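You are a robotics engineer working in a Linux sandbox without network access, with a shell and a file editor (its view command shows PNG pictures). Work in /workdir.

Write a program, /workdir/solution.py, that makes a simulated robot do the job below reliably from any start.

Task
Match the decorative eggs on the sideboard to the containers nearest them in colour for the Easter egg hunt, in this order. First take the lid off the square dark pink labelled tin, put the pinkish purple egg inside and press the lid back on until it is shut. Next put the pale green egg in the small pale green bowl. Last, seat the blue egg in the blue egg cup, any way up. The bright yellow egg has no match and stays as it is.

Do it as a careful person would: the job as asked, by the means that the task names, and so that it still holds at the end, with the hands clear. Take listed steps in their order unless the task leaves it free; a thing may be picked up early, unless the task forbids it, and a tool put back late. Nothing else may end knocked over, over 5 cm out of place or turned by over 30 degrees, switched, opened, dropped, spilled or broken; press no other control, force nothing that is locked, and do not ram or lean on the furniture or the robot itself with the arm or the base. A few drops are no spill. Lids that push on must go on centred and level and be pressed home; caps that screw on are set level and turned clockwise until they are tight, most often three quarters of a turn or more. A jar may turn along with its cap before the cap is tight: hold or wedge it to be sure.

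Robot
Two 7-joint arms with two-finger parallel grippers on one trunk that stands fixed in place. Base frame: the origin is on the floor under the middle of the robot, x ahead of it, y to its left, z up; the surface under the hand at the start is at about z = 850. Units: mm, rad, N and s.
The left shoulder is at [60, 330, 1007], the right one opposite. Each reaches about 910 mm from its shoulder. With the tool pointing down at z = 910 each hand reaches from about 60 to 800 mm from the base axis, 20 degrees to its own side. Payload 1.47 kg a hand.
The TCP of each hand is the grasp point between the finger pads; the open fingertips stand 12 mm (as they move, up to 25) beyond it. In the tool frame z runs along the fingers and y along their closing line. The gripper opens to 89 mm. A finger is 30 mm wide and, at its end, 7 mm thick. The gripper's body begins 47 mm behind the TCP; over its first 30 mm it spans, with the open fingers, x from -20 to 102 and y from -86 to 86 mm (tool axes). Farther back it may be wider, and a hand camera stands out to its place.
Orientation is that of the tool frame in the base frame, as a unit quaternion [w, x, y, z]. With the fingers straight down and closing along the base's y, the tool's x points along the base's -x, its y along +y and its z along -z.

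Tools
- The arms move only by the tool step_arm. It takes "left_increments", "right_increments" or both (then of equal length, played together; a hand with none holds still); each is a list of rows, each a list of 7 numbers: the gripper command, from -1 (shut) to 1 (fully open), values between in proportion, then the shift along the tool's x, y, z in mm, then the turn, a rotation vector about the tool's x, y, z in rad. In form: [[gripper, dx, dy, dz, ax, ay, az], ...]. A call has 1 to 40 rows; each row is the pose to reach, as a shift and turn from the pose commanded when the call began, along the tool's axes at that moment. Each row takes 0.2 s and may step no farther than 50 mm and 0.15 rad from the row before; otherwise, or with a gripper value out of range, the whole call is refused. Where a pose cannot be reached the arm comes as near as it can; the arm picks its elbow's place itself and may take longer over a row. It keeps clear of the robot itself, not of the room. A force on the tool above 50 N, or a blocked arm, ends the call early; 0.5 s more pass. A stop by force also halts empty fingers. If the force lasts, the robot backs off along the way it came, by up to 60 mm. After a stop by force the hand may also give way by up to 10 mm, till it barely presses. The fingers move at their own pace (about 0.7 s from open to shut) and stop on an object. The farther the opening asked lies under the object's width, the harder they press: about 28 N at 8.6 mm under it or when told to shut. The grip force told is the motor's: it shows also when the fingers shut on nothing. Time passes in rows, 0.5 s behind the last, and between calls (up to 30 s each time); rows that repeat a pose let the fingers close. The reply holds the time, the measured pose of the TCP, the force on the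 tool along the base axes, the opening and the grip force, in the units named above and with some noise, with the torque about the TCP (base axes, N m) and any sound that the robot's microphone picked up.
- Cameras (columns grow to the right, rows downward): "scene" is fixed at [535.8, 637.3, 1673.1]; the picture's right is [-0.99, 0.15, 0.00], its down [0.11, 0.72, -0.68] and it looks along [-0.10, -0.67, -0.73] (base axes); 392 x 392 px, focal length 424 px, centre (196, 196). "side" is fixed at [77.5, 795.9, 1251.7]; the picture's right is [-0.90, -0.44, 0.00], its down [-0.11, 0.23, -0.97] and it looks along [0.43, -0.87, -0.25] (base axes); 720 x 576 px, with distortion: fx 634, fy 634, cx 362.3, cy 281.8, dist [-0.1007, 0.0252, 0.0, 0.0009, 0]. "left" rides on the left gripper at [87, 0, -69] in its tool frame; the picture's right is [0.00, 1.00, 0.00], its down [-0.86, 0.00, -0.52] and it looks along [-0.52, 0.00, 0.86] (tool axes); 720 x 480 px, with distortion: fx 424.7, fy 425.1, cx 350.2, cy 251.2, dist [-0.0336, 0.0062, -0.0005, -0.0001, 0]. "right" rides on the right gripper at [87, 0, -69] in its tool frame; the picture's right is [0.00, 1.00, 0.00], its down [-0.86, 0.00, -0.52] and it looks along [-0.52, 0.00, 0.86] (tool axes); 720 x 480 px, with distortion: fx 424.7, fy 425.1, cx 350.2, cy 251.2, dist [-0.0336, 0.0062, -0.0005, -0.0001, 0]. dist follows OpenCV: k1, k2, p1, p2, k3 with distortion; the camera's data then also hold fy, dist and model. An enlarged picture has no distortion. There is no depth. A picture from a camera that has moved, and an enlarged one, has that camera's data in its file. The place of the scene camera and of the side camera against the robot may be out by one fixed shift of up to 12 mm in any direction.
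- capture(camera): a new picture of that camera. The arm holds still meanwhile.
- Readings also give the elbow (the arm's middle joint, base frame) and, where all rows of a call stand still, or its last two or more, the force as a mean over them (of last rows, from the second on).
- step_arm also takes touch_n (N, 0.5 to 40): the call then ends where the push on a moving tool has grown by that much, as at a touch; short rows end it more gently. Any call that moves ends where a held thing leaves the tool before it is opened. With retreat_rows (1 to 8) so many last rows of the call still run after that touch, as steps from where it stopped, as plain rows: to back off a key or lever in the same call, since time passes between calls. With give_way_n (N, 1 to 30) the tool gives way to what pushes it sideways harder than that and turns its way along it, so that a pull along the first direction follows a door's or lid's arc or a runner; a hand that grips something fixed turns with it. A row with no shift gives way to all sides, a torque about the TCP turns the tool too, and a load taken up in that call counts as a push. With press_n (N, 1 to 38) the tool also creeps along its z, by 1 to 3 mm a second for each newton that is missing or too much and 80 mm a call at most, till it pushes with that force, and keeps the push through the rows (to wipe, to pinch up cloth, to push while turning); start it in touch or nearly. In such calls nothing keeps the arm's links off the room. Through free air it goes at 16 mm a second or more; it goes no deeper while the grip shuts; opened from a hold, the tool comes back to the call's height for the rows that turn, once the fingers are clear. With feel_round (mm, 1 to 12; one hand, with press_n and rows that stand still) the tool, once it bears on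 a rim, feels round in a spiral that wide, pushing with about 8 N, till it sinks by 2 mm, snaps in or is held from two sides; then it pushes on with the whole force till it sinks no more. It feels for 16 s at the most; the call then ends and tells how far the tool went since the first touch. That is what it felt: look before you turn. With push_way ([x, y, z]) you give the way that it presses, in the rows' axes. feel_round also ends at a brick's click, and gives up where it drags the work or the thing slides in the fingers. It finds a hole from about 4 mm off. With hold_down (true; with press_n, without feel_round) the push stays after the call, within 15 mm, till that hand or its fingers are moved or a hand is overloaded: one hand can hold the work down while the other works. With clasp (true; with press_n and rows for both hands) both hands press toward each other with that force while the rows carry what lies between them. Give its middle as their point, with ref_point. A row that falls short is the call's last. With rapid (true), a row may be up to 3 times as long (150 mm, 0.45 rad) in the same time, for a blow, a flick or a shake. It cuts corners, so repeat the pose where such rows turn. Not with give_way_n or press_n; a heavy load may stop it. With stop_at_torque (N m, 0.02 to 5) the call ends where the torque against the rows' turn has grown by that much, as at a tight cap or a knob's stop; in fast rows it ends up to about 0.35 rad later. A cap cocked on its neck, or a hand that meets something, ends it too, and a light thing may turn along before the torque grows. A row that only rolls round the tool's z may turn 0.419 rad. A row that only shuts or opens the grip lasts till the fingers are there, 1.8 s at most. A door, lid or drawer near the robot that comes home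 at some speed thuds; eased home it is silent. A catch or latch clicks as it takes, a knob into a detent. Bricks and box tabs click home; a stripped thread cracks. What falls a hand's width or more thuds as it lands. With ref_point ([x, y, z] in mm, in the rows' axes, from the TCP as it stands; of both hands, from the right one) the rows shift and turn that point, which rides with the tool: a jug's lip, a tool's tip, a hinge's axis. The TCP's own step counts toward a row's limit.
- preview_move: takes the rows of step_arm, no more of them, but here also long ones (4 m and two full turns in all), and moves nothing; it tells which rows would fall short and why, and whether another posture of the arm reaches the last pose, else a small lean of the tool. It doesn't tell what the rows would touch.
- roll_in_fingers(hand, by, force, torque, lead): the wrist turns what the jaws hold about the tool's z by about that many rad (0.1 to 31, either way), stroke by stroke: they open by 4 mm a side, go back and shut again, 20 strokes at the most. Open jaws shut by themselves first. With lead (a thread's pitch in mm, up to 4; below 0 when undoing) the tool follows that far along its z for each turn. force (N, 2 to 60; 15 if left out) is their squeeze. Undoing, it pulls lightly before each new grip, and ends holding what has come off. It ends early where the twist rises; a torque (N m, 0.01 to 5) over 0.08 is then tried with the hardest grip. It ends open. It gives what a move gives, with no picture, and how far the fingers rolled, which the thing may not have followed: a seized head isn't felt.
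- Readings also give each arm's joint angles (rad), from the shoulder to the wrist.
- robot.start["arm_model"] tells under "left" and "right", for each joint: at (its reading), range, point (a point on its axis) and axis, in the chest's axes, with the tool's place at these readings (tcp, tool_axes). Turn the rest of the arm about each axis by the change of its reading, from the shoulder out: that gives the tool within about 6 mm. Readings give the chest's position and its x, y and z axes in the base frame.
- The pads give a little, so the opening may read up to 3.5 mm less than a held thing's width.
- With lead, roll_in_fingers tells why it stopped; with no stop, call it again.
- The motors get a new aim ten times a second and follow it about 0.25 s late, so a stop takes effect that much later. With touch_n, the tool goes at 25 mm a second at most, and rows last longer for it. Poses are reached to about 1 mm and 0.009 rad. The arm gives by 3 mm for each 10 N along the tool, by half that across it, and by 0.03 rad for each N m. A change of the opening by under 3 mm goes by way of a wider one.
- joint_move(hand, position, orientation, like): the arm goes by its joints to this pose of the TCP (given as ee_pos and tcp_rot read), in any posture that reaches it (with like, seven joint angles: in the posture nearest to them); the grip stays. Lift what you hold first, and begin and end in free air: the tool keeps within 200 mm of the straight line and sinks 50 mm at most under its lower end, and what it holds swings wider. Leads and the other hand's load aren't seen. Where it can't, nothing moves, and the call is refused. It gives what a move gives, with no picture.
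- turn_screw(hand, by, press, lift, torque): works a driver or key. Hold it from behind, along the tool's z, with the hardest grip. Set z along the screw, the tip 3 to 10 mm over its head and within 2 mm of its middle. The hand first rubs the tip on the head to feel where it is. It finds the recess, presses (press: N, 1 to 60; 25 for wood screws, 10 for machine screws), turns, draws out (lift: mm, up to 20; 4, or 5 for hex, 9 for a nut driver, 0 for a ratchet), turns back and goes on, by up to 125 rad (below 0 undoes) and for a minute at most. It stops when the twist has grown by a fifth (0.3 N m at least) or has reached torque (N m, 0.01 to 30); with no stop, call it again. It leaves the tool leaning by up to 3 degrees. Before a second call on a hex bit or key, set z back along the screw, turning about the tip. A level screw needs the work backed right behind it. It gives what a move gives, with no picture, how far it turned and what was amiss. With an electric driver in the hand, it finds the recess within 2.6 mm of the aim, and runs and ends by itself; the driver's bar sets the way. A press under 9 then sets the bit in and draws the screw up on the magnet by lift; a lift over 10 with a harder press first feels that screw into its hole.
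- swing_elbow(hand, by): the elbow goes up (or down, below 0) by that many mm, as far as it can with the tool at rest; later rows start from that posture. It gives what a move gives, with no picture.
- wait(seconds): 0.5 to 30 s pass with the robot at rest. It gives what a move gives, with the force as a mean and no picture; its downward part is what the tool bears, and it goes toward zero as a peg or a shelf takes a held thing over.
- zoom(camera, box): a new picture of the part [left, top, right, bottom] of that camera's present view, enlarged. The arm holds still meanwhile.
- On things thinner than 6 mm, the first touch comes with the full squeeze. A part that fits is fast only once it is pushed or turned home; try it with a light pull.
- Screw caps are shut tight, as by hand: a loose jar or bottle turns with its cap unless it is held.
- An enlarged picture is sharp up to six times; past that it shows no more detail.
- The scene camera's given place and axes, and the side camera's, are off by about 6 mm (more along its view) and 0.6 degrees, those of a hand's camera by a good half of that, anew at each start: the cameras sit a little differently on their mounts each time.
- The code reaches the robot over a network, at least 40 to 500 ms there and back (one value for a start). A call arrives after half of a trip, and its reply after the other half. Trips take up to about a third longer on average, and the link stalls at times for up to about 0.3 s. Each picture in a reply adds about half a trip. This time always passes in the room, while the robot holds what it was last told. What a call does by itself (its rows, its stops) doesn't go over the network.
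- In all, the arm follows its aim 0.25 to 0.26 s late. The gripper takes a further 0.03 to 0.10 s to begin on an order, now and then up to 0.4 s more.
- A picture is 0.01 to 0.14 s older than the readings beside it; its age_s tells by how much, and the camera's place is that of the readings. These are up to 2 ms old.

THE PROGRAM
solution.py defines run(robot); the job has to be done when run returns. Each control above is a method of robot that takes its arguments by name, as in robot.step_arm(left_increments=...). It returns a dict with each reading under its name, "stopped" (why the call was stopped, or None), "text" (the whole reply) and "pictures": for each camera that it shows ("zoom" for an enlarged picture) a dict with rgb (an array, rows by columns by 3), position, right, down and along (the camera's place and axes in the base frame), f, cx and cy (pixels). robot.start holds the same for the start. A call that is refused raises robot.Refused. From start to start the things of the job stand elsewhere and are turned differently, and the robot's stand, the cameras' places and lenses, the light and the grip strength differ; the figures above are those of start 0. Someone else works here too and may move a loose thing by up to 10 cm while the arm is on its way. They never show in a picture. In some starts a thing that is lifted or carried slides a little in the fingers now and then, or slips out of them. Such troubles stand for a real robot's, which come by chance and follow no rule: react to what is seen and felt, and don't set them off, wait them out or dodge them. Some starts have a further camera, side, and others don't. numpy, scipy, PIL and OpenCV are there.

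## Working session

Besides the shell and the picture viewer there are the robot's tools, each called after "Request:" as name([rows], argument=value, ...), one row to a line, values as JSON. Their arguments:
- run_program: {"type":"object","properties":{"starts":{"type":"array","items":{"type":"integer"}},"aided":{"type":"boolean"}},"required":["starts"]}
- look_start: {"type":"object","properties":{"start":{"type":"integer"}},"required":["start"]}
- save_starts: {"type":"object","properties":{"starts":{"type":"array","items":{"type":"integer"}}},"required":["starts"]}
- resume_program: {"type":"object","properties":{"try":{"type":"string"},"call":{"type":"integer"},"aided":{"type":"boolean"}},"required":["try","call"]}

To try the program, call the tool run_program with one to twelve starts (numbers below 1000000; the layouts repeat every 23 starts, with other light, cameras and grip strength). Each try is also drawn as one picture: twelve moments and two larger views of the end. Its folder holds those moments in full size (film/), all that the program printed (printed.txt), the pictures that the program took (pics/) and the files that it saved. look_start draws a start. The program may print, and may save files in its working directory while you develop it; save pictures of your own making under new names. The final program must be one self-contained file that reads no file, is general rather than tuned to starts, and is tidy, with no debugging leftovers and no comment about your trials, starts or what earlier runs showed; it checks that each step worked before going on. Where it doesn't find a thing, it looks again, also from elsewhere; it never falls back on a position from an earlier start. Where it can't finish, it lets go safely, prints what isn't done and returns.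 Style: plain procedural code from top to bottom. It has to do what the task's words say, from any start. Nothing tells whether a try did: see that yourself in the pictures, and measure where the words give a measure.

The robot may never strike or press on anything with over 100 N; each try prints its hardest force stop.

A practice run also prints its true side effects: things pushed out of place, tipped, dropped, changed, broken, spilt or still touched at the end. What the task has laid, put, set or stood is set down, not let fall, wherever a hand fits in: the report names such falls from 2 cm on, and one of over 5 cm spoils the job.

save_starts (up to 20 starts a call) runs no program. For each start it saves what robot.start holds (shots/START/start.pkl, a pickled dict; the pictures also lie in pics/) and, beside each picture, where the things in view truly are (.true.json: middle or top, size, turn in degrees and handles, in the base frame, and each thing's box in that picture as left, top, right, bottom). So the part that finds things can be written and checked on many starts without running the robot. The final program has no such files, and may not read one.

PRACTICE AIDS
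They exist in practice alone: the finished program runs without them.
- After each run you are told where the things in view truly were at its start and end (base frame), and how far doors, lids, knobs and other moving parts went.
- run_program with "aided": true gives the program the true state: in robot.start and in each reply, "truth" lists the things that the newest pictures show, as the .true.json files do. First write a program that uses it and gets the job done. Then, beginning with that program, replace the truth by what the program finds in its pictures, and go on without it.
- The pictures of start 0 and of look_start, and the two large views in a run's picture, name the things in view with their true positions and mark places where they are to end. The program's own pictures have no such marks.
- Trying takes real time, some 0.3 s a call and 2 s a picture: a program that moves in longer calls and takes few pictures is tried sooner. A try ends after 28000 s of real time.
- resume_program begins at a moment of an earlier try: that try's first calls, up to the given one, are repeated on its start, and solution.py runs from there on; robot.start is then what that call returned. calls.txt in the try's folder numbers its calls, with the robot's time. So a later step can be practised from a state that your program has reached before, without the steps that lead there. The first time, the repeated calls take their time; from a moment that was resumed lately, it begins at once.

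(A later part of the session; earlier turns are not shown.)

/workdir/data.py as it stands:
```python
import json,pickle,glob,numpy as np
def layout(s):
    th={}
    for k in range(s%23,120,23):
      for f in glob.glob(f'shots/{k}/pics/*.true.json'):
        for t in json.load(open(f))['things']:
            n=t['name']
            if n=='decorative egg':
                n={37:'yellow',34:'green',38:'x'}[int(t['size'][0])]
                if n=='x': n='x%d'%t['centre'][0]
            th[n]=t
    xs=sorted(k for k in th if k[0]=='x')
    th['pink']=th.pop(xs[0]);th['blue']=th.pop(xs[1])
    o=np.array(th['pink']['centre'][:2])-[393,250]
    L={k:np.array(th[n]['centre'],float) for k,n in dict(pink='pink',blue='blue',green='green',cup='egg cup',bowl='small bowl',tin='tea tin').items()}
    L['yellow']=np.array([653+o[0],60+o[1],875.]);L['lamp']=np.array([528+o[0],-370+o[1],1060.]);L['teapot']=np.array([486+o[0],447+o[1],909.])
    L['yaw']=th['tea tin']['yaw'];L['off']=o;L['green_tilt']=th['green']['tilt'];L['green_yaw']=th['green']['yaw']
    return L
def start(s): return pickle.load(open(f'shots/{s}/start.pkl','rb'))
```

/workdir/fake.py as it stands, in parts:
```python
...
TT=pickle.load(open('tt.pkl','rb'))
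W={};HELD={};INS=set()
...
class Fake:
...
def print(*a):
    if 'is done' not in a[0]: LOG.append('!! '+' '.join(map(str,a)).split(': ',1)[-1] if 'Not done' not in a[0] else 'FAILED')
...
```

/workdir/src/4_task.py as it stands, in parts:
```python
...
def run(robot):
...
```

```bash
cd /workdir && cat fake.py; cat fk_all.sh; cat build.sh; nproc
```

```text
"""kinematic stand-in robot for planner and recovery tests"""
import sys,time,pickle
exec(''.join(open('src/'+f).read() for f in('1_head.py','2_vision.py','3_motion.py','4_task.py')))
from data import *
np.set_printoptions(precision=2,suppress=True,linewidth=170)
TT=pickle.load(open('tt.pkl','rb'))
W={};HELD={};INS=set()
def free_near(n,p0,lo,hi):
    for _ in range(200):
        p=p0.copy();p[:2]+=G.uniform(lo,hi)*heading(G.uniform(0,7))[:2];p[3]+=G.uniform(-1,1)*(1 if n not in EGGS else 3)
        r=BULK[n][0][0]
        if link['wall']-460+r+10<p[0]<link['wall']-r-5 and all(distance_to(m,W[m],np.array([*p[:2],865]))>r+15 for m in W if m!=n): return p
    return p0
def lie(n,c): return np.array([*c[:2],850+EGGS[n][0]/2,0,np.pi/2]) if n in EGGS else np.array([*c[:2],850,0,0.])
class Fake:
    class Refused(Exception): pass
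    def __init__(s,n): s.start=start(n);s.r=dict(s.start);s.r['stopped']=None;s.n=0;s.hops=0;s.slip=0<JIT<10 and G.random()<.4 and G.integers(1,14)
    def wait(s,seconds): pass
    def put(s,h,q):
        p,R=kinematics(h,q[None])[:2];x,y,z,w=Rotation.from_matrix(R[0]).as_quat()
        s.r=dict(s.r);s.r.update({h+'_joint angles':q,h+'_ee_pos':p[0],h+'_tcp_rot':[w,x,y,z],h+'_contact_force':[0,0,0],'stopped':None});s.n+=1;return s.r
    def joint_move(s,hand,position,orientation,like):
        s.hops+=1;n=arms[hand]['load']
        if n and s.slip:
            s.slip-=1
            if not s.slip: W[n]=free_near(n,lie(n,position),20,150);s.r[hand+'_gripper_width']=20;LOG.append(f'[slip {n} {W[n][:2].round()}]')
        return s.put(hand,np.array(like))
    def step_arm(s,**k):
        h='left' if 'left_increments' in k else 'right';rows=np.array(k[h+'_increments']);p,R=tool_pose(h);q=posture(h)[None];stop=None
        if k.get('touch_n',0)>5 or k.get('touch_n')==2 and sys._getframe(3).f_code.co_name=='lay_down': rows[:,1:]*=.75 if k['touch_n']==2 else .25;stop='touch'
        for r in rows: q,e=solve(h,q,p+R@r[1:4],R@turn(r[4:]),5)
        if e[0]<.4: LOG.append(f'low ease {e[0]:.1f}')
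        w=(rows[-1,0]+1)*44.5
        if sys._getframe(2).f_code.co_name=='set_fingers':
            if w<s.r[h+'_gripper_width']:
              for n,pl in W.items():
                if np.linalg.norm(pl[:2]-p[:2])<45 and p[2]<975 and (n in EGGS or n in('shut tin','lid')): w=max(w,EGGS[n][0] if n in EGGS else 82 if p[2]>950 or n=='lid' else 74)
            s.r[h+'_gripper_width']=w
        r=s.put(h,q[0]);r['stopped']=stop;return r
def fit_mount(*a): return 0,1
def colour_cast(*a): return 0
def make_view(*a): return None
def find_wall(v): return TT[S%23][1]
def recognise(v,t=None):
    things.clear();missing.clear();things.update({n:p.copy() for n,p in W.items()})
def look(hand,t=None):
    recognise(0);return {'seen':set(things)}
def egg_inside(v,n): return n in INS
def lid_is_fast(hand):
    if "pink" not in INS: return False
    W["shut tin"]=W.pop("open tin");return True
def take_up(hand,name,place,f=take_up): del W[name];f(hand,name,place)
def grip_tin(*a,f=grip_tin): f(*a);W['open tin']=W.pop('shut tin')
def set_fingers(hand,o,f=set_fingers):
    n=arms[hand]['load'];p,R=tool_pose(hand)
    if n:
        c=p+R@arms[hand]['hold'][0];A=R@arms[hand]['hold'][1]
        if n in EGGS and np.linalg.norm(c[:2]-W[HOMES[n]][:2])<5: INS.add(n)
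        elif c[2]<890:
            W[n]=lie(n,c);W[n][3]=np.arctan2(A[1,0],A[0,0]) if n=='lid' else np.arctan2(A[1,2],A[0,2]);LOG.append(f'laid {n[0]}')
        elif n!='lid': LOG.append('DROPPED')
    return f(hand,o)
def make_room(n,f=make_room):
    LOG.append('ROOM');g=globals();old=g['look']
    def lk(h,t=None):
        if tool_pose(h)[0][2]<1100 and not arms[h]['way out']: W['shut tin']=things['shut tin']
        return old(h)
    g['look']=lk
    try: f(n)
    finally: g['look']=old
def approach(hands,name,*a,f=approach,**k):
    global MOVE
    if name==MOVE and JIT>=10:
        W[name]=lie(name,[link['wall']-EGGS[name][0]/2-G.uniform(0,6),G.uniform(-200,250)]);W[name][3]=np.pi/2+G.uniform(-.3,.3);LOG.append(f'[wall {name} {W[name][:2].round()}]');MOVE=None
    if name==MOVE: W[name]=free_near(name,W[name],50,100);LOG.append(f'[moved {name} {W[name][:2].round()}]');MOVE=None
    hand,end=f(hands,name,*a,**k);R=end[1];h=np.cross(R[:,1],UP)
    az=np.degrees(np.arctan2(-h[1],-h[0]));pitch=np.degrees(np.arctan2(-R[2,2],R[2,0]))
    LOG.append(f'{name[:2]}:{hand[0]}{az:.0f}/{pitch:.0f}'+('s' if name=='cup' and np.linalg.norm(arms[hand]['aim'][0]-end[0])<80 else ''));return hand,end
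import builtins
def print(*a):
    if 'is done' not in a[0]: LOG.append('!! '+' '.join(map(str,a)).split(': ',1)[-1] if 'Not done' not in a[0] else 'FAILED')
if __name__=='__main__':
    JIT=int(sys.argv[1])
    for S in (map(int,sys.argv[2:]) if sys.argv[2:] else range(23)):
        G=np.random.default_rng(S+1000*JIT);W.clear();INS.clear();W.update({n:p.copy() for n,p in TT[S%23][0].items()})
        MOVE=G.choice(['pink','blue','green','cup','bowl','shut tin'][:3 if JIT>=10 else 6]) if JIT else None
        LOG=[];t=time.time();r=Fake(S);run(r);builtins.print(S,f'{time.time()-t:.0f}s',r.n,r.hops,*LOG,flush=True)
export OMP_NUM_THREADS=1; python3 fake.py $1 $(seq 0 11) > /tmp/a.txt 2>&1 & python3 fake.py $1 $(seq 12 22) > /tmp/b.txt 2>&1; wait; cat /tmp/a.txt /tmp/b.txt | cut -c1-330
cd /workdir; B="src/1_head.py src/2_vision.py src/3_motion.py src/4_task.py"
case $1 in final) cat $B;; log) cat $B src/8_log.py;; chaos) cat $B src/8_log.py; echo "CHAOS_MOVES, CHAOS_SLIP = $2, $3"; cat src/7_chaos.py;; esac > solution.py
2
```

```bash
cd /workdir && grep -n "ATTEMPTS =\|^chance" src/*.py; cat data.py; cat > fk_rep.py <<'E'
import sys
args=sys.argv[1:]
__name__='x'
exec(open('fake.py').read())
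JIT=0
S=int(args[0])
for seed in range(int(args[1]),int(args[2])):
    chance=np.random.default_rng(seed)
    G=np.random.default_rng(seed);W.clear();INS.clear();W.update({n:p.copy() for n,p in TT[S%23][0].items()})
    for n in W: W[n][:2]+=G.normal(0,1.5 if n not in('lamp','teapot') else 5,2)
    MOVE=None;LOG=[];t=time.time();r=Fake([8,31,54,77][seed%4] if S%23==8 else S);run(r);builtins.print(seed,f'{time.time()-t:.0f}s',r.n,r.hops,*LOG,flush=True)
E
export OMP_NUM_THREADS=1; timeout 560 python3 fk_rep.py 8 0 16 > /tmp/a.txt 2>&1 & timeout 560 python3 fk_rep.py 8 16 32 > /tmp/b.txt 2>&1; wait; cat /tmp/a.txt /tmp/b.txt | cut -c1-260
```

```text
src/1_head.py:33:ATTEMPTS = 5
src/1_head.py:57:chance = np.random.default_rng(0)
import json,pickle,glob,numpy as np
def layout(s):
    th={}
    for k in range(s%23,120,23):
      for f in glob.glob(f'shots/{k}/pics/*.true.json'):
        for t in json.load(open(f))['things']:
            n=t['name']
            if n=='decorative egg':
                n={37:'yellow',34:'green',38:'x'}[int(t['size'][0])]
                if n=='x': n='x%d'%t['centre'][0]
            th[n]=t
    xs=sorted(k for k in th if k[0]=='x')
    th['pink']=th.pop(xs[0]);th['blue']=th.pop(xs[1])
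    o=np.array(th['pink']['centre'][:2])-[393,250]
    L={k:np.array(th[n]['centre'],float) for k,n in dict(pink='pink',blue='blue',green='green',cup='egg cup',bowl='small bowl',tin='tea tin').items()}
    L['yellow']=np.array([653+o[0],60+o[1],875.]);L['lamp']=np.array([528+o[0],-370+o[1],1060.]);L['teapot']=np.array([486+o[0],447+o[1],909.])
    L['yaw']=th['tea tin']['yaw'];L['off']=o;L['green_tilt']=th['green']['tilt'];L['green_yaw']=th['green']['yaw']
    return L
def start(s): return pickle.load(open(f'shots/{s}/start.pkl','rb'))
0 30s 98 41 sh:r127/80 laid l pi:r-90/100 op:r-98/90 li:r150/90 op:r37/90 gr:l-75/75 bo:l-60/75 bl:l-90/115 cu:l-75/25
1 28s 95 38 sh:r127/80 laid l pi:r90/70 op:r82/90 li:r150/90 op:r37/90 gr:l-75/75 bo:l-60/75 bl:l-90/115 cu:l90/25
2 30s 103 46 sh:r-53/80 laid l pi:r-90/100 op:r-98/90 li:r150/90 op:r37/90 gr:l-60/75 bo:l-45/75 bl:l-90/115 cu:l90/25
3 28s 96 39 sh:r-53/90 laid l pi:r90/70 op:r82/90 li:r150/90 op:r127/90 gr:l-75/75 bo:l-60/75 bl:l-90/125 cu:l-150/35
4 38s 121 50 sh:r-143/100 !! the left arm has no free way. sh:r-143/90 !! the left arm has no free way. sh:r-53/80 laid l pi:r90/70 op:r82/90 li:r150/90 op:r37/90 gr:l-75/75 bo:l-60/75 bl:l-90/125 cu:l-150/35
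5 29s 98 41 sh:r-53/80 laid l pi:r-90/100 op:r-98/90 li:r150/90 op:r37/90 gr:l-75/75 bo:l-60/75 bl:l-90/115 cu:l90/25
6 27s 97 40 sh:r127/80 laid l pi:r-90/100 op:r-98/90 li:r150/90 op:r37/90 gr:l-75/75 bo:l-60/75 bl:l-90/125 cu:l-150/35
7 28s 100 43 sh:r127/80 laid l pi:r-90/100 op:r-98/90 li:r150/90 op:r37/90 gr:l-75/75 bo:l-60/75 bl:l-90/115 cu:l90/25
8 30s 102 45 sh:r-53/80 laid l pi:r-90/100 op:r-98/90 li:r150/90 op:r37/90 gr:l-75/75 bo:l-60/75 bl:l-90/115 cu:l90/25
9 29s 97 40 sh:r127/80 laid l pi:r90/70 op:r82/90 li:r150/90 op:r37/90 gr:l-75/75 bo:l-60/75 bl:l-90/115 cu:l90/25
10 30s 100 43 sh:r-53/80 laid l pi:r-90/100 op:r-98/90 li:r150/90 op:r37/90 gr:l-60/75 bo:l-45/75 bl:l-90/115 cu:l-75/25
11 32s 97 40 sh:r127/80 laid l pi:r90/70 op:r82/90 li:r150/90 op:r37/90 gr:l-75/75 bo:l-60/75 bl:l-90/115 cu:l90/25
12 35s 98 41 sh:r127/80 laid l pi:r90/70 op:r82/90 li:r150/90 op:r37/90 gr:l-75/75 bo:l-60/75 bl:l-90/115 cu:l75/25
13 30s 99 42 sh:r-53/90 laid l pi:r-90/100 op:r-98/90 li:r150/90 op:r127/90 gr:l-75/75 bo:l-60/75 bl:l-90/115 cu:l-75/25
14 33s 96 39 sh:r-53/80 laid l pi:r-90/100 op:r-98/90 li:r-180/90 op:r37/90 gr:l-75/75 bo:l-60/75 bl:l-90/125 cu:l-150/35
15 29s 102 45 sh:r-143/90 laid l pi:r-90/100 op:r-98/90 li:r150/90 op:r37/90 gr:l-75/75 bo:l-60/75 bl:l-90/125 cu:l-150/35
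16 30s 100 43 sh:r127/80 laid l pi:r-90/100 op:r-98/90 li:r150/90 op:r37/90 gr:l-75/75 bo:l-60/75 bl:l-90/115 cu:l-75/25
17 28s 102 45 sh:r-53/80 laid l pi:r90/70 op:r82/90 li:r150/90 op:r37/90 gr:l-60/75 bo:l-45/75 bl:l-90/125 cu:l-150/35
18 27s 101 44 sh:r-53/80 laid l pi:r-90/100 op:r-98/90 li:r150/90 op:r37/90 gr:l-60/75 bo:l-45/75 bl:l-90/115 cu:l75/25
19 32s 96 39 sh:r127/80 laid l pi:r90/70 op:r82/90 li:r150/90 op:r37/90 gr:l-75/75 bo:l-60/75 bl:l-90/115 cu:l75/25
20 31s 97 40 sh:r127/80 laid l pi:r90/70 op:r82/90 li:r150/90 op:r37/90 gr:l-75/75 bo:l-60/75 bl:l-90/115 cu:l90/25
21 31s 97 40 sh:r127/80 laid l pi:r90/70 op:r82/90 li:r150/90 op:r37/90 gr:l-60/75 bo:l-45/75 bl:l-90/125 cu:l-150/35
22 27s 99 42 sh:r127/80 laid l pi:r-90/100 op:r-98/90 li:r150/90 op:r37/90 gr:l-75/75 bo:l-60/75 bl:l-90/115 cu:l75/25
23 32s 98 41 sh:r-53/80 laid l pi:r-90/100 op:r-98/90 li:r150/90 op:r37/90 gr:l-75/75 bo:l-60/75 bl:l-90/115 cu:l-75/25
24 38s 96 39 sh:r127/80 laid l pi:r90/70 op:r82/90 li:r150/90 op:r37/90 gr:l-75/75 bo:l-60/75 bl:l-90/115 cu:l75/25
25 35s 97 40 sh:r-53/80 laid l pi:r-90/100 op:r-98/90 li:r150/90 op:r37/90 gr:l-60/75 bo:l-45/75 bl:l-90/115 cu:l-75/25
26 29s 106 49 sh:r-53/80 laid l pi:r90/70 op:r82/90 li:r120/100 op:r37/100 gr:l-75/75 bo:l-60/75 bl:l-90/115 cu:l90/25
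27 29s 97 40 sh:r127/80 laid l pi:r-90/100 op:r-98/90 li:r150/90 op:r37/90 gr:l-75/75 bo:l-60/75 bl:l-90/115 cu:l90/25
28 32s 96 39 sh:r127/80 laid l pi:r90/70 op:r82/90 li:r150/90 op:r37/90 gr:l-75/75 bo:l-60/75 bl:l-90/115 cu:l90/25
29 31s 99 42 sh:r127/80 laid l pi:r-90/100 op:r-98/90 li:r150/90 op:r37/90 gr:l-75/75 bo:l-60/75 bl:l-90/115 cu:l90/25
30 31s 102 45 sh:r-53/80 laid l pi:r-90/100 op:r-98/90 li:r120/90 op:r37/90 gr:l-75/75 bo:l-60/75 bl:l-90/115 cu:l90/25
31 29s 97 40 sh:r127/80 laid l pi:r90/70 op:r82/90 li:r150/90 op:r37/90 gr:l-60/75 bo:l-45/75 bl:l-90/115 cu:l-75/25
```

```bash
cd /workdir && cmp solution.py final_038.py && cmp solution.py runs/039_start134581/solution.py && echo "identical to the tried file"; python3 -m py_compile solution.py && echo compiles; grep -n "^import\|^from" solution.py; grep -nE "open\(|pickle|truth|imwrite|\.save\(|np\.load|TODO|debug" solution.py || echo "no file access or leftovers"; grep -n "print(" solution.py
```

```text
identical to the tried file
compiles
12:import itertools
14:import cv2
15:import numpy as np
16:from scipy.sparse.csgraph import dijkstra
17:from scipy.spatial.distance import cdist
18:from scipy.spatial.transform import Rotation
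no file access or leftovers
1310:        print(f"Not confirmed: {GOALS[name]}. It was let go there and shows nowhere else.")
1449:            print(f"Trouble: {fresh}.")
1462:        print(f"Trouble: {trouble}.")
1465:            print(f"Not done: {GOALS[goal]}.")
```

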